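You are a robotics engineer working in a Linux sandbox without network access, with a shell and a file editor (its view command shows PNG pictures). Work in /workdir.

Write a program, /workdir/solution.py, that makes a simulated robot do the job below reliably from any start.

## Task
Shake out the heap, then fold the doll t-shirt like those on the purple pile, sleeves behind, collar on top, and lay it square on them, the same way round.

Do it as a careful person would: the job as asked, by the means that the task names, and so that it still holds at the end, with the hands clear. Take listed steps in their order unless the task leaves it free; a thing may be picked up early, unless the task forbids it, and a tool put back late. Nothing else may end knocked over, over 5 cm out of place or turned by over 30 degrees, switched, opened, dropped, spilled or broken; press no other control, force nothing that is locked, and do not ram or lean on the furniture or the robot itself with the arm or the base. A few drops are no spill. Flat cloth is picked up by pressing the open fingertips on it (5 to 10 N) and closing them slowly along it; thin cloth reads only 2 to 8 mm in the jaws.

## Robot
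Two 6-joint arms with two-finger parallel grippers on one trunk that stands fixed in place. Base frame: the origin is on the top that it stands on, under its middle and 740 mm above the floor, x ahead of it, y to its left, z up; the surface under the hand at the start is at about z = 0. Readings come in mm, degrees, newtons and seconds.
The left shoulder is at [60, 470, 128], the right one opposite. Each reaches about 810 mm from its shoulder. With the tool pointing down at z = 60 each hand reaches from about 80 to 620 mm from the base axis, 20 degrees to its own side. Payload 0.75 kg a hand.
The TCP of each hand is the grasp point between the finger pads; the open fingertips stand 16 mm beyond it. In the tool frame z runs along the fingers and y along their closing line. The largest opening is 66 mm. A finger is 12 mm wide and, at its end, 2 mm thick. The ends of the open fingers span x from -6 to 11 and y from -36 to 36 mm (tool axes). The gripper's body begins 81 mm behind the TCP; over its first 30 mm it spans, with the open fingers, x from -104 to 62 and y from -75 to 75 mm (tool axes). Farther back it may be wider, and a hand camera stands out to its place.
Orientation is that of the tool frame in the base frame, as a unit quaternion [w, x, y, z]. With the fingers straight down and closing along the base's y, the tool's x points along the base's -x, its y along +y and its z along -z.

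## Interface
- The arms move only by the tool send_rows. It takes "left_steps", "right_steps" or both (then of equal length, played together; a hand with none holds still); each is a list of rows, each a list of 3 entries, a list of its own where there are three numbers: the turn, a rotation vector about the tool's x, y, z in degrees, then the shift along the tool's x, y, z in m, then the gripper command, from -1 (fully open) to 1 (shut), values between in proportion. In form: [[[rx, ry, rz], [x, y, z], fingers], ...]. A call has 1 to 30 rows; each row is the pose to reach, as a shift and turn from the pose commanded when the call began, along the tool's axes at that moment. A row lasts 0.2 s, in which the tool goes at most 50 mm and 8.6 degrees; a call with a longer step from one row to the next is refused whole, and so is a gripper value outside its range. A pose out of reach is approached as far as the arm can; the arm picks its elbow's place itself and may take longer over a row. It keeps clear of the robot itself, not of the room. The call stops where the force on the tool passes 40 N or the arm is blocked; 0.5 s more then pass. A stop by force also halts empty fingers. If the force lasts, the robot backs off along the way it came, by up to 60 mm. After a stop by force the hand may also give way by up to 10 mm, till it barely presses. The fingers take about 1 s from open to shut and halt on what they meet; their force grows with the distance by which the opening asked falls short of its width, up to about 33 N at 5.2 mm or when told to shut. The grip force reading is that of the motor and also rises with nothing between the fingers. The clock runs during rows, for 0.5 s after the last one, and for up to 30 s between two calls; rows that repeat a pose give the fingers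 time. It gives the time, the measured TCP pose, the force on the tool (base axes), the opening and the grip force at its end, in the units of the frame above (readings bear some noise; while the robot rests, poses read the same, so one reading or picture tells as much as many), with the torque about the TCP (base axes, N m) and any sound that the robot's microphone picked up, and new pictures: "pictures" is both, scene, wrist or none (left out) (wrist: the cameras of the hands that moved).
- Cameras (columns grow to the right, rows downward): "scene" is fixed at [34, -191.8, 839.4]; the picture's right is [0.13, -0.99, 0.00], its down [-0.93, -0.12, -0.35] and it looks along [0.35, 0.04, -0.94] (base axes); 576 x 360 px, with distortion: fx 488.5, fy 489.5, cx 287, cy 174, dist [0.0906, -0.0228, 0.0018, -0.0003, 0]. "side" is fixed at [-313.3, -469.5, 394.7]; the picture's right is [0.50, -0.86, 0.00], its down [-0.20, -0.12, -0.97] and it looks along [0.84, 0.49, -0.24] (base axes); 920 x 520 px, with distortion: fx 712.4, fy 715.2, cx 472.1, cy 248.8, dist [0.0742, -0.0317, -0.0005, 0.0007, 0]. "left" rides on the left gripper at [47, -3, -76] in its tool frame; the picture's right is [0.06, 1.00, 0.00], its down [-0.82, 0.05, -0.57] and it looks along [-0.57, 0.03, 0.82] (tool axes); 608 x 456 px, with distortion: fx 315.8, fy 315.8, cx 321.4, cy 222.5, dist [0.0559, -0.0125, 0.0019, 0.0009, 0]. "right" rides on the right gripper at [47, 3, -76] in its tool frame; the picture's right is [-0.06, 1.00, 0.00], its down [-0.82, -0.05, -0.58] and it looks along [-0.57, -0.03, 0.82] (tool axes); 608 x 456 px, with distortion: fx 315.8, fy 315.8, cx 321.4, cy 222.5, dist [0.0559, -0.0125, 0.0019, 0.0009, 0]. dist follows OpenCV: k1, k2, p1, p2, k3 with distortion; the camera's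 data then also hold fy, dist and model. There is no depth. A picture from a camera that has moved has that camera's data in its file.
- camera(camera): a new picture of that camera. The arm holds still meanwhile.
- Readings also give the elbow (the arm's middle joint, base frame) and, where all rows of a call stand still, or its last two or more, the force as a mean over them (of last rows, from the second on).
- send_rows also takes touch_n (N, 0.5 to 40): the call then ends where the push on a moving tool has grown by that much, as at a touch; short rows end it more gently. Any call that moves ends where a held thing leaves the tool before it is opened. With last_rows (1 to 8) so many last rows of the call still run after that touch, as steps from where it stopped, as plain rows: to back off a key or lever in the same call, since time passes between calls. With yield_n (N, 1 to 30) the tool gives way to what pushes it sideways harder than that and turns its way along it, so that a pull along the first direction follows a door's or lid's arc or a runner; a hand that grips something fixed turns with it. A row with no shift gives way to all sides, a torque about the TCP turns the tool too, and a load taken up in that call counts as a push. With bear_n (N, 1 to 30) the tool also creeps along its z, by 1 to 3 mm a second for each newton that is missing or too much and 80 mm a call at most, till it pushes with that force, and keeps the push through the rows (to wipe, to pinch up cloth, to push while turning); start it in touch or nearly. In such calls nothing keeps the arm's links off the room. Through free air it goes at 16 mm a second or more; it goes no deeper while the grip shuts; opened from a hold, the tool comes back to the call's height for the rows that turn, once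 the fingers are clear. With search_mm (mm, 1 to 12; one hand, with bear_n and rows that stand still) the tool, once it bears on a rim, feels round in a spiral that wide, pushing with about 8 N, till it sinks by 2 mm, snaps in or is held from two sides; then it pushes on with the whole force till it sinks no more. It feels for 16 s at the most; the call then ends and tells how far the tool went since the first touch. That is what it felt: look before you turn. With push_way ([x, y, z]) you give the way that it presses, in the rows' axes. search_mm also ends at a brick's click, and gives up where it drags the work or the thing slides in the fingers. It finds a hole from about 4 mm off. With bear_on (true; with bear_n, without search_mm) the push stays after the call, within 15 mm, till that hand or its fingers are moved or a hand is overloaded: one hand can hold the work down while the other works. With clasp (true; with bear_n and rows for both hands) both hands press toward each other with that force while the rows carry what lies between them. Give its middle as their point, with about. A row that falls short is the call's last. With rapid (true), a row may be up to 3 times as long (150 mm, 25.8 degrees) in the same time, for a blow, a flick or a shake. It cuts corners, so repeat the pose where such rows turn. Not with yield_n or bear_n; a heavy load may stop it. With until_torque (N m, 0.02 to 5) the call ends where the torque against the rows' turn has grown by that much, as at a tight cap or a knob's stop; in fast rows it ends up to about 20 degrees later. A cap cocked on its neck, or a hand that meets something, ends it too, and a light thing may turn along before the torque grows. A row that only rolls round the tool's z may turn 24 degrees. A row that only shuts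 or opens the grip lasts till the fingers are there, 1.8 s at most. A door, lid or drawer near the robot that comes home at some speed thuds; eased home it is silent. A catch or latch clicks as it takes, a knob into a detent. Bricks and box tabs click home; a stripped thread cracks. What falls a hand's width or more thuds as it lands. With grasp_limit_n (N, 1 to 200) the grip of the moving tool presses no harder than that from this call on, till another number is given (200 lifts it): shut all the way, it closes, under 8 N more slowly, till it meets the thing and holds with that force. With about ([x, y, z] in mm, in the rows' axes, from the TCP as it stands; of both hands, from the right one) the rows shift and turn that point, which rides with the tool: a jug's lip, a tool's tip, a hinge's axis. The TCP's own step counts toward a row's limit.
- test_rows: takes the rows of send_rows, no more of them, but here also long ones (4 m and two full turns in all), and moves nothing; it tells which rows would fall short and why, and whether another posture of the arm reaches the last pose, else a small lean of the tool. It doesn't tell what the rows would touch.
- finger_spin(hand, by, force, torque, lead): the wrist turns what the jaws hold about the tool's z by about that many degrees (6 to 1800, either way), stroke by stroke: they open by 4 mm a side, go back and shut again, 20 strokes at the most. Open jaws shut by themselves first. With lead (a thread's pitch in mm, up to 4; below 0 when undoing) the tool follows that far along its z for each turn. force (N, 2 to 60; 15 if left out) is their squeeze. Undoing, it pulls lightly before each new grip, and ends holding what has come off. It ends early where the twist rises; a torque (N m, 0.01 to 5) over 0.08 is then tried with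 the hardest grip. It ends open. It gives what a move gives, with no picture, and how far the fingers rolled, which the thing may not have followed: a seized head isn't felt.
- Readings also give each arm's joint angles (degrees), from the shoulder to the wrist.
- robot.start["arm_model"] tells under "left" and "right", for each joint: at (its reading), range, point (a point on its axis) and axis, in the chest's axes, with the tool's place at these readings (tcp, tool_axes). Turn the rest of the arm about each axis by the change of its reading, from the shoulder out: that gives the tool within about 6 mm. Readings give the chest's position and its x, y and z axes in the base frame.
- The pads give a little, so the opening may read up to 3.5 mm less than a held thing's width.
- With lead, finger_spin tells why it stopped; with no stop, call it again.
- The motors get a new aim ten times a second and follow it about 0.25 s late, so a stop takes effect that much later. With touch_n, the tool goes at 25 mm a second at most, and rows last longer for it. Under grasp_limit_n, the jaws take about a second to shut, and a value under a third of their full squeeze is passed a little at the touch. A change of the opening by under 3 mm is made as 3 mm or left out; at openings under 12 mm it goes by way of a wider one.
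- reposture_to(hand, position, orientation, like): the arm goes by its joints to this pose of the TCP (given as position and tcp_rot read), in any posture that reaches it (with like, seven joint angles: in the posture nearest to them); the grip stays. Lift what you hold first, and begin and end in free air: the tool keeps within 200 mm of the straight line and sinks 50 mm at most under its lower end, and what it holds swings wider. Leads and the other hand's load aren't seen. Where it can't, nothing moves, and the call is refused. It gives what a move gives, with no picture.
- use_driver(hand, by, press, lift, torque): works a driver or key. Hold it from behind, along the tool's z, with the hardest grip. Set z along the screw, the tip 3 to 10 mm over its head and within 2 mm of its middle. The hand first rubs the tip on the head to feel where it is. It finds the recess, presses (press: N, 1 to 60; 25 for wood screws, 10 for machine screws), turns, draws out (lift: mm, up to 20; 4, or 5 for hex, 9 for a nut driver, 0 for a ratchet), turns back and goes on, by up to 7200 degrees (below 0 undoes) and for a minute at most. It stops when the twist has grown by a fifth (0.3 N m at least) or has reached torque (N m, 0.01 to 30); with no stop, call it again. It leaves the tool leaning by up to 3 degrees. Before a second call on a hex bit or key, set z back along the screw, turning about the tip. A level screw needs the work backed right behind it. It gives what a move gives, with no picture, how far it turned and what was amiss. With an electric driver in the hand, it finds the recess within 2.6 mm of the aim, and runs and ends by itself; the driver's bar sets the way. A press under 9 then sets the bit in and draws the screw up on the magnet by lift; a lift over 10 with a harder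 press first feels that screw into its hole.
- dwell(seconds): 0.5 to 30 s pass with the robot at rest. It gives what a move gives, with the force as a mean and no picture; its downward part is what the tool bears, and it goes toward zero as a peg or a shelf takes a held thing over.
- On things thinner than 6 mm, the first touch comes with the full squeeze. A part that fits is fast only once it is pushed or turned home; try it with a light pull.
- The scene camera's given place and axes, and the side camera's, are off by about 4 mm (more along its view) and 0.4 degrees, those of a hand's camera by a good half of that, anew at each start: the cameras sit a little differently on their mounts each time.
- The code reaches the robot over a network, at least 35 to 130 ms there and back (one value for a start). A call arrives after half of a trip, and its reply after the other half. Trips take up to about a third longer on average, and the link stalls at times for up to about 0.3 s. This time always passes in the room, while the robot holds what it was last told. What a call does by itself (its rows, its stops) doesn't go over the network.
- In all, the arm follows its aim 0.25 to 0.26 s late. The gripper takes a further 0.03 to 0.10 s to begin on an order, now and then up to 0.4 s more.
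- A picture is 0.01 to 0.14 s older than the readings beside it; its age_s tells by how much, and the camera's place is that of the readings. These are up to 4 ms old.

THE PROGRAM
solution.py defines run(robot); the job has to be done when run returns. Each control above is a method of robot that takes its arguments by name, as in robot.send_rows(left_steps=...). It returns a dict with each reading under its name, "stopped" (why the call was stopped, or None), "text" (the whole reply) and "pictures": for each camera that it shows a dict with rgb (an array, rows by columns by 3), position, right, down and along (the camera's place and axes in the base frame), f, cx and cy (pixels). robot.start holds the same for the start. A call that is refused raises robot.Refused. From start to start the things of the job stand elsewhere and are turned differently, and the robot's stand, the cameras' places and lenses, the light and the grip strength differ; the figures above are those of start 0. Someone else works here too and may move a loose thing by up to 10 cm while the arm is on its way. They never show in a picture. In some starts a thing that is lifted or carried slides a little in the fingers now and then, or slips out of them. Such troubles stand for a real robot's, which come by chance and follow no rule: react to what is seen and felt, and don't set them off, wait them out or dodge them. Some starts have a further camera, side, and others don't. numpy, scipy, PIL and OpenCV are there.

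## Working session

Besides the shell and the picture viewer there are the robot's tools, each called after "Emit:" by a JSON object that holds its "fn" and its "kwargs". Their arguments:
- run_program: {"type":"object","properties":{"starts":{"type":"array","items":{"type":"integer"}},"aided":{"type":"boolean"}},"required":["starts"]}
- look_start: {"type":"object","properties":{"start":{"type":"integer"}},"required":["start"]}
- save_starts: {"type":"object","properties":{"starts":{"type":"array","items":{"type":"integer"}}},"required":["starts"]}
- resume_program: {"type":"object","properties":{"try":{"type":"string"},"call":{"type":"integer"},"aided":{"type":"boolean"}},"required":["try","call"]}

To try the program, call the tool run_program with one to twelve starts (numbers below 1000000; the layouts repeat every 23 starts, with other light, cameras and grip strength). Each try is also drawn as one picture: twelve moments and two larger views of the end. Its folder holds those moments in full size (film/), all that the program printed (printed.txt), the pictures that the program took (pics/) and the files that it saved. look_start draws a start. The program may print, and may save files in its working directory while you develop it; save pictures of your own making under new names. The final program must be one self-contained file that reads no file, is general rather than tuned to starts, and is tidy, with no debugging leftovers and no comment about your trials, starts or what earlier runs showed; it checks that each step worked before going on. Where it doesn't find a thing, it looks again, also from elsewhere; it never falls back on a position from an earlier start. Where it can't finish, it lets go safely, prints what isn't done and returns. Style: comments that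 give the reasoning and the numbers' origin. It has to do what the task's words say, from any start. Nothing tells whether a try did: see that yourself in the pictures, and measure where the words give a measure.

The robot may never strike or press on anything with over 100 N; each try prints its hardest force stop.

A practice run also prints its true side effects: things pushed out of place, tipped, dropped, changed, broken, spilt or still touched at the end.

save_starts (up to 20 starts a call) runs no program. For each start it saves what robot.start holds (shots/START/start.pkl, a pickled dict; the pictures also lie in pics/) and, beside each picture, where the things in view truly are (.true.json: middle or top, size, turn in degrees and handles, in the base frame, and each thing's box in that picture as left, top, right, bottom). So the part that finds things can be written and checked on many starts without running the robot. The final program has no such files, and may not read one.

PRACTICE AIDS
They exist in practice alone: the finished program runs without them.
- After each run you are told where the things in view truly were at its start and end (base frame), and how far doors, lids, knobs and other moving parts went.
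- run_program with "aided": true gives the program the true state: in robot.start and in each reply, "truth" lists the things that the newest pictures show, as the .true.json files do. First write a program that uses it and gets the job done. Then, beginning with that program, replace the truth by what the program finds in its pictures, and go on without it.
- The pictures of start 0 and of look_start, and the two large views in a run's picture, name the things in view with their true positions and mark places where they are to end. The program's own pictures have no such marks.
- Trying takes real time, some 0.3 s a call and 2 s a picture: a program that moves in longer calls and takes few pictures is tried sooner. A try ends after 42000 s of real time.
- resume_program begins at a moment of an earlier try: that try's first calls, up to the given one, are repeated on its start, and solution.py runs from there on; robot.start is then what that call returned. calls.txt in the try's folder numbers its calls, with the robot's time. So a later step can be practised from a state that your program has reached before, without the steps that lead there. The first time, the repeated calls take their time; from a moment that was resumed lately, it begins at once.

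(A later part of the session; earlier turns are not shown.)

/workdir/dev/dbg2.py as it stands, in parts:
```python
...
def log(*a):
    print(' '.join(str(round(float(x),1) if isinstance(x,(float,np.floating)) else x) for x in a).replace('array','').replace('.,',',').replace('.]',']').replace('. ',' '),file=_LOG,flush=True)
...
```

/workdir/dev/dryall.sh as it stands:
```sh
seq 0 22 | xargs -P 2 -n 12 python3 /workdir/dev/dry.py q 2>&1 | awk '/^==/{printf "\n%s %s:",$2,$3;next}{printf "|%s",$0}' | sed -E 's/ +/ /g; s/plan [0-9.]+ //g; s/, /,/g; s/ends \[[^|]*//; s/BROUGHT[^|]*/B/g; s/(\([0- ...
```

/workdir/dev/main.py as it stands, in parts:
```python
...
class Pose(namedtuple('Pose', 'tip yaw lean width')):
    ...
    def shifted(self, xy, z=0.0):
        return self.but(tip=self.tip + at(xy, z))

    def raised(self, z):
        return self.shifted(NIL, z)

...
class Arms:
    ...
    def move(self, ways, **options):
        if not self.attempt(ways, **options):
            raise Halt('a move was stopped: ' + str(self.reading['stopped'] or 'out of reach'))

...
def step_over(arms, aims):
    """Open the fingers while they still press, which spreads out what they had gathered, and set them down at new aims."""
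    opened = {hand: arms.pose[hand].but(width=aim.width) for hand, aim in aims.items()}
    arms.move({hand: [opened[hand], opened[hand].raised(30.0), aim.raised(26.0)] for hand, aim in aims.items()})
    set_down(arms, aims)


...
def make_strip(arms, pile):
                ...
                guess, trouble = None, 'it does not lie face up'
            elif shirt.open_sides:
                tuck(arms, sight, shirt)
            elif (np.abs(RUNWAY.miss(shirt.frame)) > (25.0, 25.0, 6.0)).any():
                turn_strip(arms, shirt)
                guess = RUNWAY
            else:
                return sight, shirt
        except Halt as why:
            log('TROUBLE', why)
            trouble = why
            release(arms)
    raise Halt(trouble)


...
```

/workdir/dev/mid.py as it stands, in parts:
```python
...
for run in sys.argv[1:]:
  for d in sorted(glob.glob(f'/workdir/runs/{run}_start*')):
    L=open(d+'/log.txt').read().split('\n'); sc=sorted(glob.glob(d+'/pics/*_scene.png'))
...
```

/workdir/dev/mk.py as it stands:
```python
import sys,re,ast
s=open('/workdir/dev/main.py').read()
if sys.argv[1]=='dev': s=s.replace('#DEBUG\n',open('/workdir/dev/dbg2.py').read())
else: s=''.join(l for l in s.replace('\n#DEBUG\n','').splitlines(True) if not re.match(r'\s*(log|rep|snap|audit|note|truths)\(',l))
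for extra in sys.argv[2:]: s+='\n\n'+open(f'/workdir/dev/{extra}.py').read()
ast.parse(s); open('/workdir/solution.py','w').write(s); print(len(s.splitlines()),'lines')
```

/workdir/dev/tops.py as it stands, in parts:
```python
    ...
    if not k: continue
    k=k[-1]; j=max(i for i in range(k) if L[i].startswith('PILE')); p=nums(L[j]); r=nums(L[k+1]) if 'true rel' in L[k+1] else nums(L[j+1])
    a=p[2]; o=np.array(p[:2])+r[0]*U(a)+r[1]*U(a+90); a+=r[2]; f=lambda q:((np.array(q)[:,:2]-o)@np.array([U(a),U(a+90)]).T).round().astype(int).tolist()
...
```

```bash
cd /workdir && python3 - <<'E'
s=open('dev/main.py').read()
def sub(a,b,n=1):
    global s
    assert s.count(a)==n,(s.count(a),a)
    s=s.replace(a,b)
sub('''    arms.move({hand: [opened[hand], opened[hand].raised(30.0), aim.raised(26.0)] for hand, aim in aims.items()})
''','''    back = {hand: -0.3 * aim.lean for hand, aim in aims.items()}  # leaning hands rise away from each other
    arms.move({hand: [opened[hand], opened[hand].shifted(back[hand], 30.0), aim.shifted(back[hand], 26.0)] for hand, aim in aims.items()})
''')
sub('''    except Halt as why:
        amiss.append''','''    except (Halt, robot.Refused) as why:
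        amiss.append''')
open('dev/main.py','w').write(s)
E
python3 dev/mk.py dev && sh dev/dryall.sh | cut -c1-200 | head -30; cp dev/main.py dev/main_040.py
```

```text
1215 lines
|The shirt lies folded on the pile.
12 288:|(1,274,18)|B|roll 6,8 |(3,137,-30)|(3,69,20)|(1,97,29)|(3,97,-7)|(1,162,-48)|(0,115,0)|(3,167,14)|B|The shirt lies folded on the pile.
13 199:|(1,192,28)|(1,152,-32)|B|roll 8,8 |(3,345,2)|B|The shirt lies folded on the pile.
14 230:|(2,136,20)|(1,226,34)|B|roll 7,8 |(0,82,12)|(3,336,-66)|B|The shirt lies folded on the pile.
15 280:|(1,189,27)|B|roll 5,8 |(3,120,-29)|(1,69,10)|(3,69,10)|(3,134,-1)|(1,162,-36)|(0,29,2)|(3,79,21)|B|The shirt lies folded on the pile.
16 215:|NEAR 13.8 315 -45 18  462 -138 96|(2,115,26)|(1,215,29)|B|roll 8,8 |(0,97,7)|(3,314,-63)|B|The shirt lies folded on the pile.
17 218:|(1,178,46)|(1,84,-14)|B|roll 8,8 |(3,257,-33)|B|The shirt lies folded on the pile.
18 222:|(1,185,51)|(1,118,-34)|B|roll 8,8 |(3,97,14)|(3,199,-26)|B|The shirt lies folded on the pile.
19 223:|(1,136,20)|(1,201,-19)|B|roll 6,8 |(3,334,-6)|(0,24,3)|(0,25,1)|B|The shirt lies folded on the pile.
20 216:|(2,97,22)|(1,184,27)|B|NEAR 15.8 469 -26 -5  507 -120 34|NEAR 13.1 469 -26 -5  504 -114 26|NEAR 16.8 469 -26 -5  504 -114 18|NEAR 16.8 469 -26 -5  504 -114 18|roll 8,8 |(0,97,0)|(3,236,-48)|B|
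21 231:|(2,97,22)|(1,161,22)|B|roll 8,8 |(3,153,-44)|(0,127,3)|(0,20,-3)|B|The shirt lies folded on the pile.
22 238:|(1,232,-1)|B|roll 8,3 |(3,97,-22)|(0,25,0)|(3,139,22)|(3,13,-2)|B|The shirt lies folded on the pile.
0 261:|NEAR 19.7 329 -48 18  472 -150 99|(1,82,-12)|(1,213,17)|B|NEAR 19.2 468 -32 -5  512 -127 34|NEAR 16.3 468 -32 -5  509 -121 26|NEAR 19.9 468 -32 -5  509 -121 18|NEAR 19.9 468 -32 -5  509 -121 18
1 269:|(2,115,17)|(1,249,32)|B|roll 8,8 |(3,82,18)|(3,217,-61)|(1,35,-10)|(1,25,-1)|(1,29,0)|(0,81,5)|B|Not done: the pile is not back in its place,as the pile could not be pushed into place
2 338:|(1,128,-5)|(1,114,24)|B|roll 8,6 |(3,162,-36)|(3,80,13)|(1,82,0)|(3,89,2)|(1,82,0)|(3,49,14)|(1,115,8)|(3,230,1)|(1,72,-21)|ROOM right 2.5  312 -615 130 116.8  14 -27|ROOM right 2.5  312 -615 7
3 211:|(1,272,17)|B|NEAR 16.7 473 -22 -5  512 -109 18|NEAR 18.8 473 -22 -5  514 -114 25|NEAR 18.8 473 -22 -5  513 -118 34|NEAR 15.9 473 -22 -5  510 -113 26|NEAR 19.5 473 -22 -5  510 -113 18|NEAR 19.5 
4 230:|NEAR 19.3 253 -87 18  396 -195 82|(1,173,50)|(1,123,-7)|B|NEAR 18.2 501 -42 -5  525 -138 26|NEAR 17.6 501 -42 -5  523 -138 26|roll 7,8 |(3,287,-39)|(1,17,-1)|ROOM right 2.5  294 -565 14 71.7 0 
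5 257:|(1,167,43)|(1,117,-15)|B|NEAR 19.2 457 -24 -5  492 -119 26|roll 8,5 |(3,277,-22)|(1,115,-8)|(0,35,2)|(0,25,0)|(3,89,3)|B|The shirt lies folded on the pile.
6 230:|(2,97,7)|(1,214,41)|B|roll 5,8 |(3,97,7)|(0,25,-5)|(3,171,-50)|B|The shirt lies folded on the pile.
7 222:|(1,136,20)|(1,154,-25)|B|roll 6,5 |(3,287,11)|(0,27,-4)|(0,23,2)|B|The shirt lies folded on the pile.
8 245:|(2,97,7)|(1,267,37)|B|NEAR 15.1 489 -40 -5  510 -129 18|roll 7,8 |(3,136,0)|(3,161,-41)|B|The shirt lies folded on the pile.
9 264:|(1,97,22)|(1,148,-19)|(1,25,-3)|(3,27,-2)|B|roll 8,8 |(3,250,4)|(0,26,0)|(0,20,0)|B|The shirt lies folded on the pile.
10 231:|(2,115,17)|(1,292,32)|B|roll 4,8 |(3,115,17)|(3,252,-64)|(1,13,-1)|ROOM right -0.8  313 -554 14 64.7 3 7|ROOM right -0.8  313 -554 122 64.7 3 7|B|The shirt lies folded on the pile.
11 266:|(2,115,17)|(1,266,32)|B|roll 8,4 |(3,97,22)|(3,29,4)|(3,192,-28)|(1,66,-13)|(3,92,-27)|B
```

```bash
cd /workdir && nproc; for n in 1 2 12; do python3 dev/dry.py v $n | awk '/^OVER/{f=1} f' | grep -E "plan|off|BROUGHT|HALT" | cut -c1-110 | paste - - | tr -s ' '; done
```

```text
2
 plan 707.4 [(3, 82, 18), (3, 241, -67)]	 off [-34 15 0] with [-31 -15] 0.0
 plan 757.3 [(3, 217, -61), (0, 29, -8)]	 off [-19 -26 1] with [-24 -20] -0.1
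 plan 583.4 [(1, 35, -10), (0, 44, 0)]	 off [-14 -18 -2] with [-23 -12] -0.8
 plan 417.1 [(1, 25, -1), (0, 54, 4)]	 off [-13 -13 2] with [-20 -5] 0.7
 plan 507.7 [(1, 29, 0), (0, 62, 2), (3, 25, 0)]	 off [-19 -3 -1] with [-15 2] -0.8
 plan 490.9 [(0, 81, 5), (3, 25, -1)]	 off [-18 -3 -0] with [-14 5] -0.3
BROUGHT 1.6 [-20 22 2] 267.8	
 plan 564.2 [(3, 162, -36), (3, 84, 15)]	 off [-15 -8 2] with [-20 1] 0.0
 plan 380.8 [(3, 80, 13)]	 off [-18 3 -1] with [-20 5] -1.4
 plan 447.5 [(1, 82, 0), (3, 84, 1)]	 off [-14 3 1] with [-19 2] -0.7
 plan 437.1 [(3, 89, 2)]	 off [-14 2 -2] with [-19 0] -1.5
 plan 459.4 [(1, 82, 0), (3, 84, 0)]	 off [-20 1 -1] with [-18 -3] -0.3
 plan 619.5 [(3, 49, 14), (3, 44, -12)]	 off [-18 4 1] with [-18 -3] 0.1
 plan 737.8 [(1, 115, 8), (3, 52, 9), (3, 115, -34)]	 off [-21 1 -6] with [-16 -6] -0.7
 plan 876.9 [(3, 230, 1), (1, 69, -20)]	 off [-3 3 6] with [-17 -5] 2.6
 plan 757.8 [(1, 72, -21)]	 off [-16 -6 0] with [-15 -7] -0.8
HALT the pile could not be pushed into place	
 plan 550.3 [(3, 137, -30), (3, 136, 10)]	 off [-27 -5 1] with [-27 -11] 0.0
 plan 484.2 [(3, 69, 20), (3, 69, -11)]	 off [-30 5 -1] with [-27 -9] -0.5
 plan 644.9 [(1, 97, 29), (3, 179, -37)]	 off [-24 10 -1] with [-25 -14] -0.0
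 plan 640.3 [(3, 97, -7), (3, 91, -26)]	 off [-31 4 2] with [-21 -18] 0.5
 plan 912.6 [(1, 162, -48), (0, 96, 0), (3, 192, 14)]	 off [-15 -21 1] with [-17 -21] -0.5
 plan 906.0 [(0, 115, 0), (3, 176, 14)]	 off [-17 -13 2] with [-16 -13] -1.4
 plan 400.2 [(3, 167, 14)]	 off [-14 -9 -0] with [ -8 -14] -2.5
BROUGHT 1.8 [-23 -9 2] 287.4	
```

```bash
cd /workdir && python3 - <<'E'
import glob,re,numpy as np
n=lambda s:[float(x) for x in re.findall(r'-?\d+\.?\d*',s)]
rows=[]
for d in sorted(glob.glob('runs/03[6-9]_start*')):
    L=open(d+'/log.txt').read().split('\n'); ph=0; out=[]; cnt=[0,0]
    for i,l in enumerate(L):
        if l.startswith('TOP'): ph=1
        if l.startswith('  plan'): p=n(l)[1:4]
        if l.startswith('PILE') and len(l)>6: P=n(l)
        if l.startswith('  off'):
            v=n(l); way=[0,85,180,-85][int(p[0])]; u=np.array([np.cos(np.radians(way)),np.sin(np.radians(way))]); w=np.radians(way+P[2]); U=np.array([np.cos(w),np.sin(w)])
            rows.append((ph,cnt[ph],p[0],np.array(v[:2])@u,np.array(v[3:5])@U,v[2]-v[5],int(d[5:8]),p[1])); cnt[ph]+=1
    if d[5:8]>='038': print(d[5:],cnt,[l[8:] for l in L if l.startswith('BROUGHT')][-1:])
R=np.array(rows)
for ph in (0,1):
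  for side in range(4):
    for name,runs in (('36/37',(36,37)),('38/39',(38,39))):
      m=(R[:,0]==ph)&(R[:,2]==side)&np.isin(R[:,6],runs)&(R[:,7]>30)
      if m.sum()>2: print(ph,side,name,m.sum(),'over',R[m,3].mean().round(1),R[m,3].std().round(1),'offset',R[m,4].mean().round(1),R[m,4].std().round(1),'over-offset',(R[m,3]-R[m,4]).mean().round(1),(R[m,3]-R[m,4]).std().round(1))
E
```

```text
038_start102 [3, 3] ['1.0 [2 5 4] 255.1']
038_start104 [2, 2] ['1.0 [-4  3  0] 240.1']
038_start107 [2, 1] ['1.0 [-3  2  6] 230.3']
038_start126 [2, 2] ['1.0 [  1 -12   0] 245.0']
038_start127 [2, 1] ['1.0 [ 5  4 -1] 243.5']
038_start133 [2, 2] ['1.0 [-1 -1  3] 235.7']
038_start135 [3, 2] ['1.0 [-7 -2 -5] 237.1']
038_start142 [3, 3] ['1.0 [14  2  0] 237.9']
038_start145 [2, 2] ['1.0 [3 4 0] 235.6']
038_start149 [2, 3] ['1.0 [-15   7   0] 245.3']
038_start150 [2, 2] ['1.0 [-8  1 -5] 247.3']
038_start151 [2, 1] ['1.0 [-7  6  0] 207.7']
039_start13 [2, 2] ['1.0 [1 9 3] 272.6']
039_start14 [2, 2] ['1.0 [-1 -3  3] 251.0']
039_start154 [2, 4] ['1.2 [13 -6 -1] 244.4']
039_start155 [2, 1] ['1.0 [-12   0   1] 224.6']
039_start158 [2, 2] ['1.0 [ 8  0 -5] 221.0']
039_start16 [2, 3] ['1.0 [-4 -0 -1] 260.6']
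039_start17 [2, 1] ['1.0 [-10  -2  -6] 234.7']
039_start18 [5, 0] ['1.4 [18 -8  2] 197.3']
039_start21 [2, 3] ['1.0 [ 8 -5  2] 250.6']
039_start22 [3, 2] ['1.0 [ 5 -3  4] 262.8']
039_start23 [3, 2] ['1.0 [-1  4  1] 260.1']
039_start24 [2, 2] ['1.0 [16 -3 -1] 221.8']
0 0 36/37 4 over 1.8 2.4 offset -1.9 4.1 over-offset 3.6 2.3
0 1 36/37 37 over -3.0 3.5 offset -2.9 5.1 over-offset -0.1 3.9
0 1 38/39 37 over -2.1 3.6 offset -0.8 4.7 over-offset -1.3 5.2
0 2 36/37 10 over 1.6 4.3 offset -0.1 5.3 over-offset 1.7 5.5
0 2 38/39 12 over 1.0 2.2 offset 1.1 3.8 over-offset -0.1 4.3
0 3 36/37 18 over -4.6 4.2 offset 5.2 4.5 over-offset -9.8 5.5
1 0 38/39 11 over 1.2 36.8 offset -5.2 6.3 over-offset 6.4 37.2
1 3 36/37 17 over -10.1 26.7 offset 2.1 7.3 over-offset -12.1 27.1
1 3 38/39 35 over 0.8 6.1 offset 3.7 7.9 over-offset -2.9 6.7
```

```bash
cd /workdir && cmp dev/main.py dev/main_040.py && python3 dev/mk.py dev && grep -n "^RIDGE" solution.py && ls runs | tail -2
```

```text
1215 lines
1020:RIDGE = 90.0
039_start23
039_start24
```

Emit:
{"fn": "run_program", "kwargs": {"starts": [200,201,202,203,204,205,206,207,208,209,210,211], "aided": true}}

```text
start 200: the program ran to its end; ended at 254 s after 145 calls; force stops 0; side effects: none; picture: runs/040_start200/film.png
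truly, at the start (base frame, mm): purple doll t-shirt middle [380.0, -126.0, 21.0], its own corners (two of the hem, then the upper outer ends) [[356.0, -224.0, 2.0], [396.0, -190.0, 21.0], [498.0, -162.0, 3.0], [308.0, -57.0, 1.0]], the middle of its top edge [471.0, -118.0, 8.0], 26% lying open; scrap tray middle [235.0, 200.0, 11.0], turned -86.0 degrees; folded doll t-shirt middle [386.0, -427.0, 30.0], turned -117.0 degrees; folded doll t-shirt middle [394.0, -429.0, 10.0], turned -120.0 degrees
truly, at the end (base frame, mm): purple doll t-shirt middle [375.0, -433.0, 52.0], its own corners (two of the hem, then the upper outer ends) [[458.0, -431.0, 51.0], [415.0, -485.0, 49.0], [436.0, -425.0, 53.0], [385.0, -477.0, 54.0]], the middle of its top edge [453.0, -475.0, 32.0], 29% lying open; scrap tray middle [235.0, 200.0, 11.0], turned -86.0 degrees; leaflet middle [589.0, 335.0, 133.0], turned -90.0 degrees; folded doll t-shirt middle [369.0, -421.0, 30.0], turned -123.0 degrees; folded doll t-shirt middle [367.0, -423.0, 10.0], turned -121.0 degrees
The shirt lies folded on the pile.

start 201: the program ran to its end; ended at 247 s after 125 calls; force stops 0; side effects: none; picture: runs/040_start201/film.png
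truly, at the start (base frame, mm): purple doll t-shirt middle [285.0, -181.0, 21.0], its own corners (two of the hem, then the upper outer ends) [[215.0, -253.0, 2.0], [266.0, -244.0, 21.0], [368.0, -272.0, 3.0], [258.0, -85.0, 1.0]], the middle of its top edge [368.0, -220.0, 8.0], 27% lying open; folded doll t-shirt middle [312.0, -421.0, 30.0], turned -98.0 degrees; folded doll t-shirt middle [320.0, -426.0, 10.0], turned -101.0 degrees; scrap tray middle [235.0, 200.0, 11.0], turned -86.0 degrees
truly, at the end (base frame, mm): purple doll t-shirt middle [291.0, -422.0, 52.0], its own corners (two of the hem, then the upper outer ends) [[367.0, -394.0, 51.0], [342.0, -466.0, 49.0], [343.0, -390.0, 53.0], [323.0, -464.0, 54.0]], the middle of its top edge [386.0, -429.0, 42.0], 29% lying open; blue eye middle [314.0, 317.0, 64.0], turned -90.0 degrees; scrap tray middle [235.0, 200.0, 11.0], turned -86.0 degrees; leaflet middle [589.0, 335.0, 133.0], turned -90.0 degrees; folded doll t-shirt middle [308.0, -415.0, 30.0], turned -97.0 degrees; folded doll t-shirt middle [312.0, -422.0, 10.0], turned -97.0 degrees
The shirt lies folded on the pile.

start 202: the program ran to its end; ended at 239 s after 127 calls; force stops 0; side effects: none; picture: runs/040_start202/film.png
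truly, at the start (base frame, mm): purple doll t-shirt middle [368.0, -197.0, 21.0], its own corners (two of the hem, then the upper outer ends) [[308.0, -277.0, 2.0], [358.0, -261.0, 21.0], [463.0, -275.0, 3.0], [329.0, -105.0, 1.0]], the middle of its top edge [455.0, -224.0, 8.0], 26% lying open; blue eye middle [314.0, 353.0, 64.0], turned -90.0 degrees; folded doll t-shirt middle [418.0, -426.0, 30.0], turned -80.0 degrees; blue eye middle [314.0, 317.0, 64.0], turned -90.0 degrees; folded doll t-shirt middle [427.0, -415.0, 10.0], turned -83.0 degrees; leaflet middle [589.0, 335.0, 133.0], turned -90.0 degrees; scrap tray middle [235.0, 200.0, 11.0], turned -86.0 degrees
truly, at the end (base frame, mm): purple doll t-shirt middle [410.0, -429.0, 51.0], its own corners (two of the hem, then the upper outer ends) [[480.0, -367.0, 50.0], [485.0, -450.0, 50.0], [452.0, -404.0, 45.0], [444.0, -450.0, 53.0]], the middle of its top edge [498.0, -411.0, 44.0], 30% lying open; blue eye middle [314.0, 353.0, 64.0], turned -90.0 degrees; blue eye middle [314.0, 317.0, 64.0], turned -90.0 degrees; scrap tray middle [235.0, 200.0, 11.0], turned -86.0 degrees; leaflet middle [589.0, 335.0, 133.0], turned -90.0 degrees; folded doll t-shirt middle [431.0, -421.0, 30.0], turned -80.0 degrees; folded doll t-shirt middle [433.0, -413.0, 10.0], turned -81.0 degrees
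Not done: the collar is not seen to lie flat on top

start 203: the program ran to its end; ended at 263 s after 140 calls; force stops 0; side effects: none; picture: runs/040_start203/film.png
truly, at the start (base frame, mm): purple doll t-shirt middle [358.0, -210.0, 21.0], its own corners (two of the hem, then the upper outer ends) [[308.0, -297.0, 2.0], [356.0, -275.0, 21.0], [462.0, -276.0, 3.0], [309.0, -123.0, 1.0]], the middle of its top edge [448.0, -227.0, 8.0], 27% lying open; blue eye middle [314.0, 353.0, 64.0], turned -90.0 degrees; blue eye middle [314.0, 317.0, 64.0], turned -90.0 degrees; leaflet middle [589.0, 335.0, 133.0], turned -90.0 degrees; folded doll t-shirt middle [445.0, -480.0, 30.0], turned -62.0 degrees; folded doll t-shirt middle [449.0, -470.0, 10.0], turned -65.0 degrees; scrap tray middle [235.0, 200.0, 11.0], turned -86.0 degrees
truly, at the end (base frame, mm): purple doll t-shirt middle [439.0, -483.0, 52.0], its own corners (two of the hem, then the upper outer ends) [[491.0, -404.0, 46.0], [506.0, -473.0, 50.0], [483.0, -456.0, 45.0], [476.0, -500.0, 56.0]], the middle of its top edge [522.0, -442.0, 42.0], 30% lying open; blue eye middle [314.0, 353.0, 64.0], turned -90.0 degrees; blue eye middle [314.0, 317.0, 64.0], turned -90.0 degrees; scrap tray middle [235.0, 200.0, 11.0], turned -86.0 degrees; leaflet middle [589.0, 335.0, 133.0], turned -90.0 degrees; folded doll t-shirt middle [442.0, -471.0, 30.0], turned -65.0 degrees; folded doll t-shirt middle [450.0, -461.0, 10.0], turned -66.0 degrees
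The shirt lies folded on the pile.

start 204: the program ran to its end; ended at 250 s after 135 calls; force stops 0; side effects: none; picture: runs/040_start204/film.png
truly, at the start (base frame, mm): purple doll t-shirt middle [371.0, -115.0, 21.0], its own corners (two of the hem, then the upper outer ends) [[328.0, -205.0, 2.0], [374.0, -180.0, 21.0], [479.0, -174.0, 3.0], [316.0, -32.0, 1.0]], the middle of its top edge [462.0, -126.0, 8.0], 27% lying open; folded doll t-shirt middle [371.0, -375.0, 30.0], turned -110.0 degrees; folded doll t-shirt middle [379.0, -380.0, 10.0], turned -113.0 degrees; scrap tray middle [235.0, 200.0, 11.0], turned -86.0 degrees
truly, at the end (base frame, mm): purple doll t-shirt middle [363.0, -383.0, 51.0], its own corners (two of the hem, then the upper outer ends) [[440.0, -367.0, 50.0], [408.0, -449.0, 46.0], [422.0, -373.0, 47.0], [381.0, -420.0, 53.0]], the middle of its top edge [450.0, -418.0, 42.0], 31% lying open; blue eye middle [314.0, 353.0, 64.0], turned -90.0 degrees; blue eye middle [314.0, 317.0, 64.0], turned -90.0 degrees; scrap tray middle [235.0, 200.0, 11.0], turned -86.0 degrees; leaflet middle [589.0, 335.0, 133.0], turned -90.0 degrees; folded doll t-shirt middle [373.0, -377.0, 30.0], turned -114.0 degrees; folded doll t-shirt middle [367.0, -382.0, 10.0], turned -111.0 degrees
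The shirt lies folded on the pile.

start 205: the program ran to its end; ended at 269 s after 133 calls; force stops 0; side effects: none; picture: runs/040_start205/film.png
truly, at the start (base frame, mm): purple doll t-shirt middle [416.0, -178.0, 21.0], its own corners (two of the hem, then the upper outer ends) [[341.0, -246.0, 2.0], [394.0, -240.0, 21.0], [494.0, -273.0, 3.0], [395.0, -81.0, 1.0]], the middle of its top edge [496.0, -222.0, 8.0], 27% lying open; scrap tray middle [285.0, 200.0, 11.0], turned -86.0 degrees; folded doll t-shirt middle [393.0, -378.0, 30.0], turned -109.0 degrees; folded doll t-shirt middle [401.0, -383.0, 10.0], turned -112.0 degrees
truly, at the end (base frame, mm): purple doll t-shirt middle [404.0, -394.0, 52.0], its own corners (two of the hem, then the upper outer ends) [[486.0, -370.0, 47.0], [444.0, -432.0, 48.0], [444.0, -441.0, 48.0], [441.0, -420.0, 51.0]], the middle of its top edge [485.0, -416.0, 32.0], 30% lying open; scrap tray middle [285.0, 200.0, 11.0], turned -86.0 degrees; leaflet middle [639.0, 335.0, 133.0], turned -90.0 degrees; folded doll t-shirt middle [394.0, -370.0, 30.0], turned -117.0 degrees; folded doll t-shirt middle [383.0, -373.0, 10.0], turned -115.0 degrees
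The shirt lies folded on the pile.

start 206: the program ran to its end; ended at 273 s after 135 calls; force stops 0; side effects: none; picture: runs/040_start206/film.png
truly, at the start (base frame, mm): purple doll t-shirt middle [342.0, -105.0, 21.0], its own corners (two of the hem, then the upper outer ends) [[256.0, -156.0, 2.0], [309.0, -160.0, 21.0], [400.0, -213.0, 3.0], [342.0, -5.0, 1.0]], the middle of its top edge [412.0, -164.0, 8.0], 26% lying open; folded doll t-shirt middle [307.0, -406.0, 30.0], turned -66.0 degrees; folded doll t-shirt middle [313.0, -394.0, 10.0], turned -69.0 degrees; scrap tray middle [235.0, 200.0, 11.0], turned -86.0 degrees
truly, at the end (base frame, mm): purple doll t-shirt middle [285.0, -423.0, 51.0], its own corners (two of the hem, then the upper outer ends) [[325.0, -324.0, 48.0], [353.0, -424.0, 49.0], [323.0, -397.0, 45.0], [319.0, -437.0, 55.0]], the middle of its top edge [377.0, -397.0, 42.0], 32% lying open; blue eye middle [314.0, 353.0, 64.0], turned -90.0 degrees; blue eye middle [314.0, 317.0, 64.0], turned -90.0 degrees; scrap tray middle [235.0, 200.0, 11.0], turned -86.0 degrees; leaflet middle [589.0, 335.0, 133.0], turned -90.0 degrees; folded doll t-shirt middle [309.0, -401.0, 10.0], turned -76.0 degrees
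The shirt lies folded on the pile.

start 207: the program ran to its end; ended at 247 s after 126 calls; force stops 0; side effects: none; picture: runs/040_start207/film.png
truly, at the start (base frame, mm): purple doll t-shirt middle [400.0, -124.0, 21.0], its own corners (two of the hem, then the upper outer ends) [[365.0, -219.0, 2.0], [409.0, -189.0, 21.0], [513.0, -172.0, 3.0], [336.0, -48.0, 1.0]], the middle of its top edge [491.0, -126.0, 8.0], 26% lying open; blue eye middle [314.0, 353.0, 64.0], turned -90.0 degrees; blue eye middle [314.0, 317.0, 64.0], turned -90.0 degrees; leaflet middle [589.0, 335.0, 133.0], turned -90.0 degrees; folded doll t-shirt middle [313.0, -485.0, 30.0], turned -68.0 degrees; scrap tray middle [235.0, 200.0, 11.0], turned -86.0 degrees; folded doll t-shirt middle [319.0, -473.0, 10.0], turned -70.0 degrees
truly, at the end (base frame, mm): purple doll t-shirt middle [305.0, -488.0, 51.0], its own corners (two of the hem, then the upper outer ends) [[358.0, -434.0, 51.0], [374.0, -506.0, 50.0], [349.0, -462.0, 45.0], [356.0, -496.0, 54.0]], the middle of its top edge [389.0, -447.0, 42.0], 31% lying open; blue eye middle [314.0, 353.0, 64.0], turned -90.0 degrees; blue eye middle [314.0, 317.0, 64.0], turned -90.0 degrees; scrap tray middle [235.0, 200.0, 11.0], turned -86.0 degrees; leaflet middle [589.0, 335.0, 133.0], turned -90.0 degrees; folded doll t-shirt middle [314.0, -479.0, 30.0], turned -69.0 degrees; folded doll t-shirt middle [326.0, -466.0, 10.0], turned -70.0 degrees
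The shirt lies folded on the pile.

start 208: the program ran to its end; ended at 245 s after 129 calls; force stops 0; side effects: none; picture: runs/040_start208/film.png
truly, at the start (base frame, mm): purple doll t-shirt middle [340.0, -197.0, 21.0], its own corners (two of the hem, then the upper outer ends) [[264.0, -264.0, 2.0], [317.0, -258.0, 21.0], [416.0, -293.0, 3.0], [320.0, -99.0, 1.0]], the middle of its top edge [419.0, -242.0, 8.0], 27% lying open; blue eye middle [314.0, 353.0, 64.0], turned -90.0 degrees; blue eye middle [314.0, 317.0, 64.0], turned -90.0 degrees; leaflet middle [589.0, 335.0, 133.0], turned -90.0 degrees; folded doll t-shirt middle [398.0, -467.0, 30.0], turned -112.0 degrees; folded doll t-shirt middle [406.0, -472.0, 10.0], turned -114.0 degrees; scrap tray middle [235.0, 200.0, 11.0], turned -86.0 degrees
truly, at the end (base frame, mm): purple doll t-shirt middle [393.0, -471.0, 51.0], its own corners (two of the hem, then the upper outer ends) [[474.0, -438.0, 46.0], [437.0, -526.0, 49.0], [450.0, -479.0, 46.0], [416.0, -516.0, 56.0]], the middle of its top edge [479.0, -513.0, 42.0], 32% lying open; blue eye middle [314.0, 353.0, 64.0], turned -90.0 degrees; blue eye middle [314.0, 317.0, 64.0], turned -90.0 degrees; scrap tray middle [235.0, 200.0, 11.0], turned -86.0 degrees; leaflet middle [589.0, 335.0, 133.0], turned -90.0 degrees; folded doll t-shirt middle [407.0, -469.0, 30.0], turned -117.0 degrees; folded doll t-shirt middle [404.0, -471.0, 10.0], turned -113.0 degrees
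The shirt lies folded on the pile.

start 209: the program ran to its end; ended at 242 s after 128 calls; force stops 0; side effects: none; picture: runs/040_start209/film.png
truly, at the start (base frame, mm): purple doll t-shirt middle [373.0, -123.0, 21.0], its own corners (two of the hem, then the upper outer ends) [[323.0, -210.0, 2.0], [371.0, -188.0, 21.0], [477.0, -189.0, 3.0], [323.0, -37.0, 1.0]], the middle of its top edge [463.0, -140.0, 8.0], 27% lying open; blue eye middle [314.0, 353.0, 64.0], turned -90.0 degrees; blue eye middle [314.0, 317.0, 64.0], turned -90.0 degrees; leaflet middle [589.0, 335.0, 133.0], turned -90.0 degrees; folded doll t-shirt middle [263.0, -432.0, 30.0], turned -84.0 degrees; folded doll t-shirt middle [273.0, -425.0, 10.0], turned -86.0 degrees; scrap tray middle [235.0, 200.0, 11.0], turned -86.0 degrees
truly, at the end (base frame, mm): purple doll t-shirt middle [267.0, -425.0, 53.0], its own corners (two of the hem, then the upper outer ends) [[333.0, -372.0, 47.0], [334.0, -453.0, 47.0], [312.0, -437.0, 46.0], [298.0, -462.0, 56.0]], the middle of its top edge [360.0, -426.0, 41.0], 29% lying open; blue eye middle [314.0, 353.0, 64.0], turned -90.0 degrees; blue eye middle [314.0, 317.0, 64.0], turned -90.0 degrees; scrap tray middle [235.0, 200.0, 11.0], turned -86.0 degrees; leaflet middle [589.0, 335.0, 133.0], turned -90.0 degrees; folded doll t-shirt middle [269.0, -422.0, 30.0], turned -90.0 degrees; folded doll t-shirt middle [289.0, -420.0, 10.0], turned -90.0 degrees
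The shirt lies folded on the pile.

start 210: the program ran to its end; ended at 247 s after 129 calls; force stops 0; side effects: none; picture: runs/040_start210/film.png
truly, at the start (base frame, mm): purple doll t-shirt middle [383.0, -135.0, 21.0], its own corners (two of the hem, then the upper outer ends) [[299.0, -189.0, 2.0], [351.0, -192.0, 21.0], [444.0, -242.0, 3.0], [380.0, -35.0, 1.0]], the middle of its top edge [455.0, -192.0, 8.0], 27% lying open; scrap tray middle [235.0, 200.0, 11.0], turned -86.0 degrees; folded doll t-shirt middle [301.0, -444.0, 30.0], turned -82.0 degrees; folded doll t-shirt middle [311.0, -435.0, 10.0], turned -85.0 degrees; blue eye middle [314.0, 317.0, 64.0], turned -90.0 degrees
truly, at the end (base frame, mm): purple doll t-shirt middle [291.0, -447.0, 50.0], its own corners (two of the hem, then the upper outer ends) [[356.0, -392.0, 48.0], [361.0, -479.0, 50.0], [334.0, -434.0, 45.0], [315.0, -488.0, 53.0]], the middle of its top edge [385.0, -444.0, 42.0], 32% lying open; blue eye middle [314.0, 317.0, 64.0], turned -90.0 degrees; scrap tray middle [235.0, 200.0, 11.0], turned -86.0 degrees; leaflet middle [589.0, 335.0, 133.0], turned -90.0 degrees; folded doll t-shirt middle [317.0, -446.0, 30.0], turned -84.0 degrees; folded doll t-shirt middle [324.0, -436.0, 10.0], turned -88.0 degrees
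The shirt lies folded on the pile.

start 211: the program ran to its end; ended at 258 s after 133 calls; force stops 0; side effects: none; picture: runs/040_start211/film.png
truly, at the start (base frame, mm): purple doll t-shirt middle [297.0, -161.0, 21.0], its own corners (two of the hem, then the upper outer ends) [[255.0, -252.0, 2.0], [301.0, -226.0, 21.0], [406.0, -218.0, 3.0], [240.0, -79.0, 1.0]], the middle of its top edge [388.0, -170.0, 8.0], 26% lying open; scrap tray middle [235.0, 200.0, 11.0], turned -86.0 degrees; folded doll t-shirt middle [339.0, -481.0, 30.0], turned -104.0 degrees; folded doll t-shirt middle [348.0, -487.0, 10.0], turned -107.0 degrees
truly, at the end (base frame, mm): purple doll t-shirt middle [335.0, -489.0, 52.0], its own corners (two of the hem, then the upper outer ends) [[408.0, -476.0, 49.0], [377.0, -543.0, 50.0], [381.0, -502.0, 46.0], [361.0, -527.0, 52.0]], the middle of its top edge [430.0, -495.0, 43.0], 31% lying open; blue eye middle [314.0, 353.0, 64.0], turned -90.0 degrees; blue eye middle [314.0, 317.0, 64.0], turned -90.0 degrees; scrap tray middle [235.0, 200.0, 11.0], turned -86.0 degrees; leaflet middle [589.0, 335.0, 133.0], turned -90.0 degrees; folded doll t-shirt middle [353.0, -486.0, 30.0], turned -106.0 degrees; folded doll t-shirt middle [360.0, -497.0, 10.0], turned -104.0 degrees
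The shirt lies folded on the pile.
```

```bash
cd /workdir && python3 dev/flare.py 040 && for s in $(seq 200 211); do echo -n "$s "; grep -E "^( band|MID|STEER|TOP|OVER|TROUBLE)" runs/040_start$s/log.txt | sed -E 's/ band.*grips/g/; s/ mid (-?[0-9.]+) .*/ m\1/; s/ in .*//' | tr -s ' ' | tr '\n' ' ' | cut -c1-250; echo; done; python3 dev/topv.py 040 $(seq -s, 200 211) 0.8 4 last
```

```text
200  strip [143, 137, 141] fold w 137 at (-84,-9) -3deg | sh 58 -87 neck (80,-16) | hem +9 -5 a 64 54 | top 72 w 7.4 6.8
201  strip [148, 137, 136] fold w 125 at (-105,-10) -3deg | sh 75 -72 neck (66,-7) | hem +15 -24 a 43 29 | top 73 w 7.4 7.8
202  strip [163, 149, 147] fold w 144 at (-101,-3) -3deg | sh 82 -94 neck (63,0) | hem +23 -5 a 53 45 | top 71 w 7.1 7.3
203  strip [154, 145, 143] fold w 156 at (-87,-7) -4deg | sh 74 -96 neck (77,-14) | hem +10 -6 a 69 49 | top 71 w 6.1 5.4
204  strip [152, 144, 145] fold w 147 at (-86,-10) 2deg | sh 79 -84 neck (84,-6) | hem +7 -20 a 56 58 | top 69 w 7.0 7.4
205  strip [155, 143, 137] fold w 135 at (-95,-5) -5deg | sh 81 -105 neck (64,-7) | hem +14 -11 a 51 28 | top 76 w 6.5 5.3
206  strip [162, 149, 148] fold w 145 at (-101,-9) 2deg | sh 88 -63 neck (73,4) | hem +41 0 a 43 43 | top 68 w 6.2 6.6
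207  strip [168, 147, 140] fold w 148 at (-100,7) -3deg | sh 83 -99 neck (72,-1) | hem +-5 -23 a 49 35 | top 67 w 7.8 7.4
208  strip [156, 141, 142] fold w 131 at (-100,-1) -1deg | sh 77 -89 neck (73,-6) | hem +32 -17 a 39 42 | top 70 w 6.4 7.2
209  strip [154, 140, 138] fold w 135 at (-99,-4) -0deg | sh 71 -85 neck (69,-12) | hem +18 -16 a 47 45 | top 72 w 4.5 6.6
210  strip [161, 146, 143] fold w 149 at (-111,11) -2deg | sh 61 -98 neck (59,-8) | hem +21 -15 a 33 33 | top 67 w 5.3 7.0
211  strip [151, 138, 141] fold w 133 at (-107,-6) 1deg | sh 82 -69 neck (64,15) | hem +9 -18 a 38 24 | top 70 w 7.2 7.5
200 g [ 3 38] [ -5 -45] m2.8 MID [-3 -1 -2] 2.5 STEER [ 97 -19 -5] 4.1 4.7 TOP [ 95 -15 1] 2.6 [-97 -91] [91 78] OVER -15.9 TOP [95 -5 4] 2.1 [-96 -83] [94 79] OVER -7.5 TOP [95 -1 5] 2.5 [-97 -80] [92 78] 

201 g [ 3 45] [ -4 -48] m4.3 MID [-1 -3 -1] 2.2 STEER [102 -19 -3] 2.7 4.8 TOP [82 -7 1] 2.1 [-97 -87] [82 76] OVER -9.8 TOP [84 -1 3] 1.8 [-96 -87] [85 76] OVER -3.5 

202 g [ 4 42] [ -1 -55] m-1.2 MID [-2 -2 -1] 2.5 STEER [97 4 3] 2.9 -1.0 TOP [ 78 -28 -10] 5.2 [-98 -91] [82 86] OVER 0.0 

203 g [ 3 45] [ 0 -43] m-3.5 MID [-1 3 3] 2.7 STEER [106 -17 -3] 2.5 4.2 TOP [85 -7 -1] 3.2 [-94 -99] [82 80] OVER -8.5 TOP [85 0 1] 3.3 [-94 -94] [83 81] OVER -0.7 

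204 g [ 5 42] [ -2 -49] m1.4 MID [-1 -0 1] 2.0 STEER [ 98 -20 1] 3.5 5.1 TOP [86 -2 3] 1.9 [-95 -92] [84 76] OVER -6.5 

205 g [ 3 37] [ -3 -51] m-3.2 MID [-7 -2 -3] 2.6 STEER [ 95 -18 3] 4.4 4.6 TOP [107 -2 3] 3.4 [ -98 -106] [102 84] OVER -6.9 

206 g [ 3 46] [ -2 -51] m-4.0 MID [-9 -3 -1] 2.6 STEER [101 -12 0] 3.2 3.1 TOP [84 -7 2] 1.3 [-96 -85] [82 90] OVER 0.0 

207 g [ 3 44] [ -4 -52] m-4.8 MID [-3 1 0] 2.4 STEER [99 13 -2] 3.7 -3.3 TOP [88 10 1] 2.4 [-97 -95] [86 84] OVER 0.0 

208 g [ 2 40] [ -4 -50] m1.0 MID [-13 0 -5] 2.2 STEER [107 -15 -3] 3.2 3.7 TOP [91 -6 0] 3.8 [-95 -94] [89 91] OVER -1.6 

209 g [ 8 42] [ 1 -50] m3.2 MID [-0 -1 -3] 3.3 STEER [96 -4 1] 3.8 0.9 TOP [ 84 -10 -2] 3.1 [-98 -83] [81 83] OVER -7.8 TOP [85 -0 2] 2.9 [-97 -78] [81 84] OVER -2.1 

210 g [ 5 43] [ -1 -52] m-8.0 MID [-0 -2 2] 2.6 STEER [94 9 1] 2.8 -2.3 TOP [83 6 0] 1.9 [-98 -89] [81 96] OVER 3.5 

211 g [ 1 38] [ -3 -45] m1.6 MID [-3 -0 -1] 2.6 STEER [ 96 -19 -1] 4.2 4.9 TOP [85 17 7] 2.0 [-98 -89] [86 81] OVER 0.0 
```

View /workdir/view/a.png

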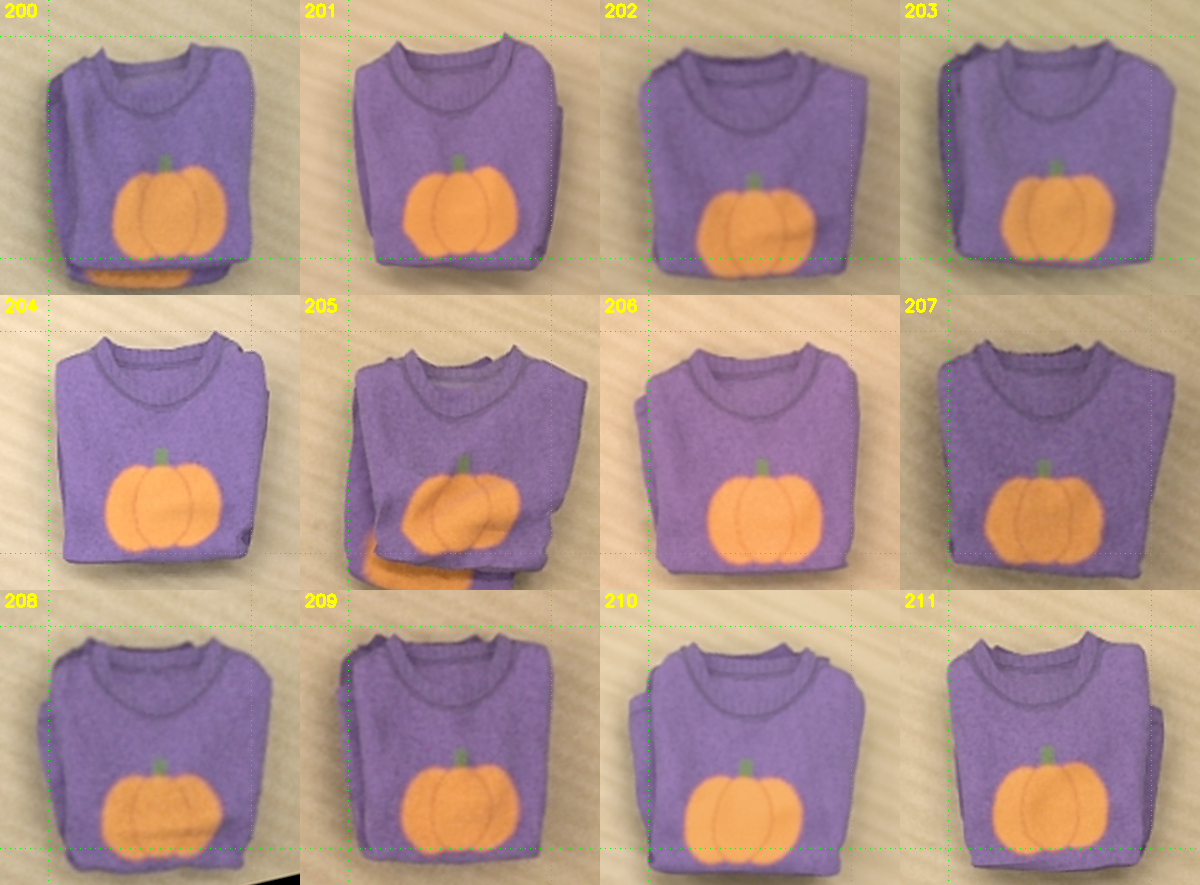

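```bash
cd /workdir && cat > dev/endrel.py <<'E'
"""endrel.py run... : true packet against the true pile shirts: when held, laid and at the end"""
import sys,glob,re,numpy as np
n=lambda s:[float(x) for x in re.findall(r'-?\d+\.?\d*',s)]
for run in sys.argv[1:]:
  for d in sorted(glob.glob(f'/workdir/runs/{run}_start*')):
    L=open(d+'/log.txt').read().split('\n'); out=d.split('start')[1]
    m=[i for i,l in enumerate(L) if l.startswith('MID')]
    if not m: continue
    m=m[-1]; out+=' mid '+re.sub(r'[(),]| +(?= )','',L[m+1][11:] if 'true rel' in L[m+1] else '')
    for tag in ('LAID','END'):
        l=[l for l in L if l.startswith(tag)]
        if not l or "{'name'" in l[0][:12]: out+=f' | {tag} -'; continue
        l=l[0]; c,neck,ce=(np.array(eval(l[l.index(a)+len(a):l.index(b)])) for a,b in (('corners ',' oc'),(' neck ',' centre'),(' centre ',' top')))
        c=np.array(sorted(c[:,:2].tolist(),key=lambda q:(q[0]>0,q[1])))
        low=n(l[l.index('lower'):l.index('corners')])
        out+=f' | {tag} c {ce[0,:2]} fold {c[:2,0].mean():.0f} {c[:2,1]} sh {c[2:,1]} neck {neck[0,:2]} low {np.array(low).astype(int)}'
    print(re.sub(r' +',' ',out).replace('[ ','['))
E
python3 dev/endrel.py 040; for s in 200 205 210 204; do echo == $s; awk '/^ band/{f=1} f&&/^(  at|dragged| band| roll)/' runs/040_start$s/log.txt | sed -E 's/[(),]//g; s/ +/ /g' | cut -c1-150; done
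```

```text
200 mid [[2 -5 -1] [11 -6 1]] | LAID - | END c [12 -7] fold -64 [-73 65] sh [-77 71] neck [100 0] low [-1 -3 2]
201 mid [[-11 -6 1] [-5 -6 1]] | LAID - | END c [-16 -9] fold -94 [-67 59] sh [-69 75] neck [79 -4] low [5 -6 0]
202 mid [[-3 -5 0] [0 -5 1]] | LAID - | END c [-22 -4] fold -99 [-71 71] sh [-96 81] neck [68 -2] low [3 8 -1]
203 mid [[-3 -6 1] [7 -8 -1]] | LAID - | END c [-8 -10] fold -82 [-82 73] sh [-90 79] neck [85 -8] low [11 6 -1]
204 mid [[3 -7 1] [11 -7 1]] | LAID - | END c [-7 -10] fold -84 [-79 69] sh [-84 78] neck [87 -6] low [-3 -7 3]
205 mid [[-8 2 0] [2 0 2]] | LAID - | END c [20 -17] fold -56 [-92 44] sh [-98 86] neck [102 0] low [-8 -8 2]
206 mid [[-8 -3 1] [7 -4 0]] | LAID - | END c [-8 -1] fold -88 [-81 60] sh [-65 84] neck [88 2] low [21 14 0]
207 mid [[-2 5 1] [5 1 1]] | LAID - | END c [-12 -5] fold -91 [-76 67] sh [-97 85] neck [81 3] low [16 8 -1]
208 mid [[-8 5 -3] [8 4 -2]] | LAID - | END c [-12 -8] fold -90 [-77 57] sh [-90 77] neck [84 -7] low [-2 -3 4]
209 mid [[-4 -3 0] [5 -3 0]] | LAID - | END c [-2 -3] fold -80 [-70 65] sh [-76 77] neck [91 -4] low [20 2 0]
210 mid [[-6 5 2] [1 6 1]] | LAID - | END c [-26 2] fold -102 [-66 83] sh [-95 63] neck [68 -5] low [8 9 -4]
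211 mid [[-9 -1 0] [-3 -1 1]] | LAID - | END c [-16 -8] fold -96 [-78 56] sh [-70 80] neck [76 13] low [10 -9 2]
== 200
 band -67.6 67.6 grips [ 3 38] [ -5 -45] mid 2.8 z 9.4 8.5 closed [[ 7 37] [ -3 -43]]
 at [[-2 3 -5] 7.2 [-3 4 3] 6.7]
 at [[ 1 -1 21] 7.2 [-0 -1 6] 6.7]
 at [[3 0 1] 7.2 [ 2 -2 4] 6.7]
 at [[3 1 1] 7.2 [ 2 -1 1] 6.7]
 at [[7 1 3] 7.4 [2 0 1] 6.8]
dragged t=195.5 | l [ 166 -197 62] e=[ 8 8 -4] w=7.4 | r [ 208 -287 60] e=[ 0 8 -2] w=6.8
 roll [9 6] ends [[-67 42] [-72 -51]]
== 205
 band -71.1 71.1 grips [ 3 37] [ -3 -51] mid -3.2 z 16.0 8.2 closed [[-3 33] [ -0 -48]]
 at [[-3 1 -6] 6.5 [-1 -1 3] 5.3]
 at [[0 1 6] 6.5 [ 3 -0 5] 5.3]
 at [[ 1 -1 15] 6.5 [ 1 -0 2] 5.3]
 at [[ 1 -3 5] 6.5 [1 2 1] 5.3]
 at [[ 1 1 -5] 6.5 [0 1 3] 5.3]
dragged t=225.0 | l [ 159 -191 61] e=[ -4 5 -11] w=6.5 | r [ 189 -282 61] e=[ 2 1 -4] w=5.3
 roll [10 1] ends [[-72 43] [-71 -55]]
== 210
 band -73.0 73.0 grips [ 5 43] [ -1 -52] mid -8.0 z 3.5 -1.4 closed [[11 41] [ 1 -49]]
 at [[-1 5 -4] 5.2 [-1 0 3] 7.0]
 at [[ 1 -2 11] 5.2 [ 3 -3 5] 7.0]
 at [[2 0 6] 5.2 [ 3 -4 3] 7.0]
 at [[ 0 0 -0] 5.2 [-0 2 2] 7.0]
 at [[ 4 -1 2] 5.3 [3 3 2] 7.0]
dragged t=209.9 | l [ 145 -172 55] e=[ 1 4 -8] w=5.3 | r [ 187 -279 51] e=[ 1 -1 -4] w=7.0
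 roll [7 3] ends [[-63 45] [-73 -56]]
== 204
 band -71.2 71.2 grips [ 5 42] [ -2 -49] mid 1.4 z 6.4 2.5 closed [[ 7 39] [ 0 -47]]
 at [[-2 2 -5] 7.0 [1 1 6] 7.4]
 at [[2 1 3] 7.0 [ 0 -3 4] 7.4]
 at [[ 2 2 17] 7.0 [ 2 -0 2] 7.4]
 at [[ 0 -1 -0] 7.0 [ 1 -1 2] 7.4]
 at [[8 1 2] 7.0 [2 1 2] 7.4]
dragged t=211.2 | l [ 153 -187 58] e=[ 3 7 -7] w=7.0 | r [ 192 -283 54] e=[ 0 1 -4] w=7.4
 roll [6 5] ends [[-65 45] [-68 -54]]
```

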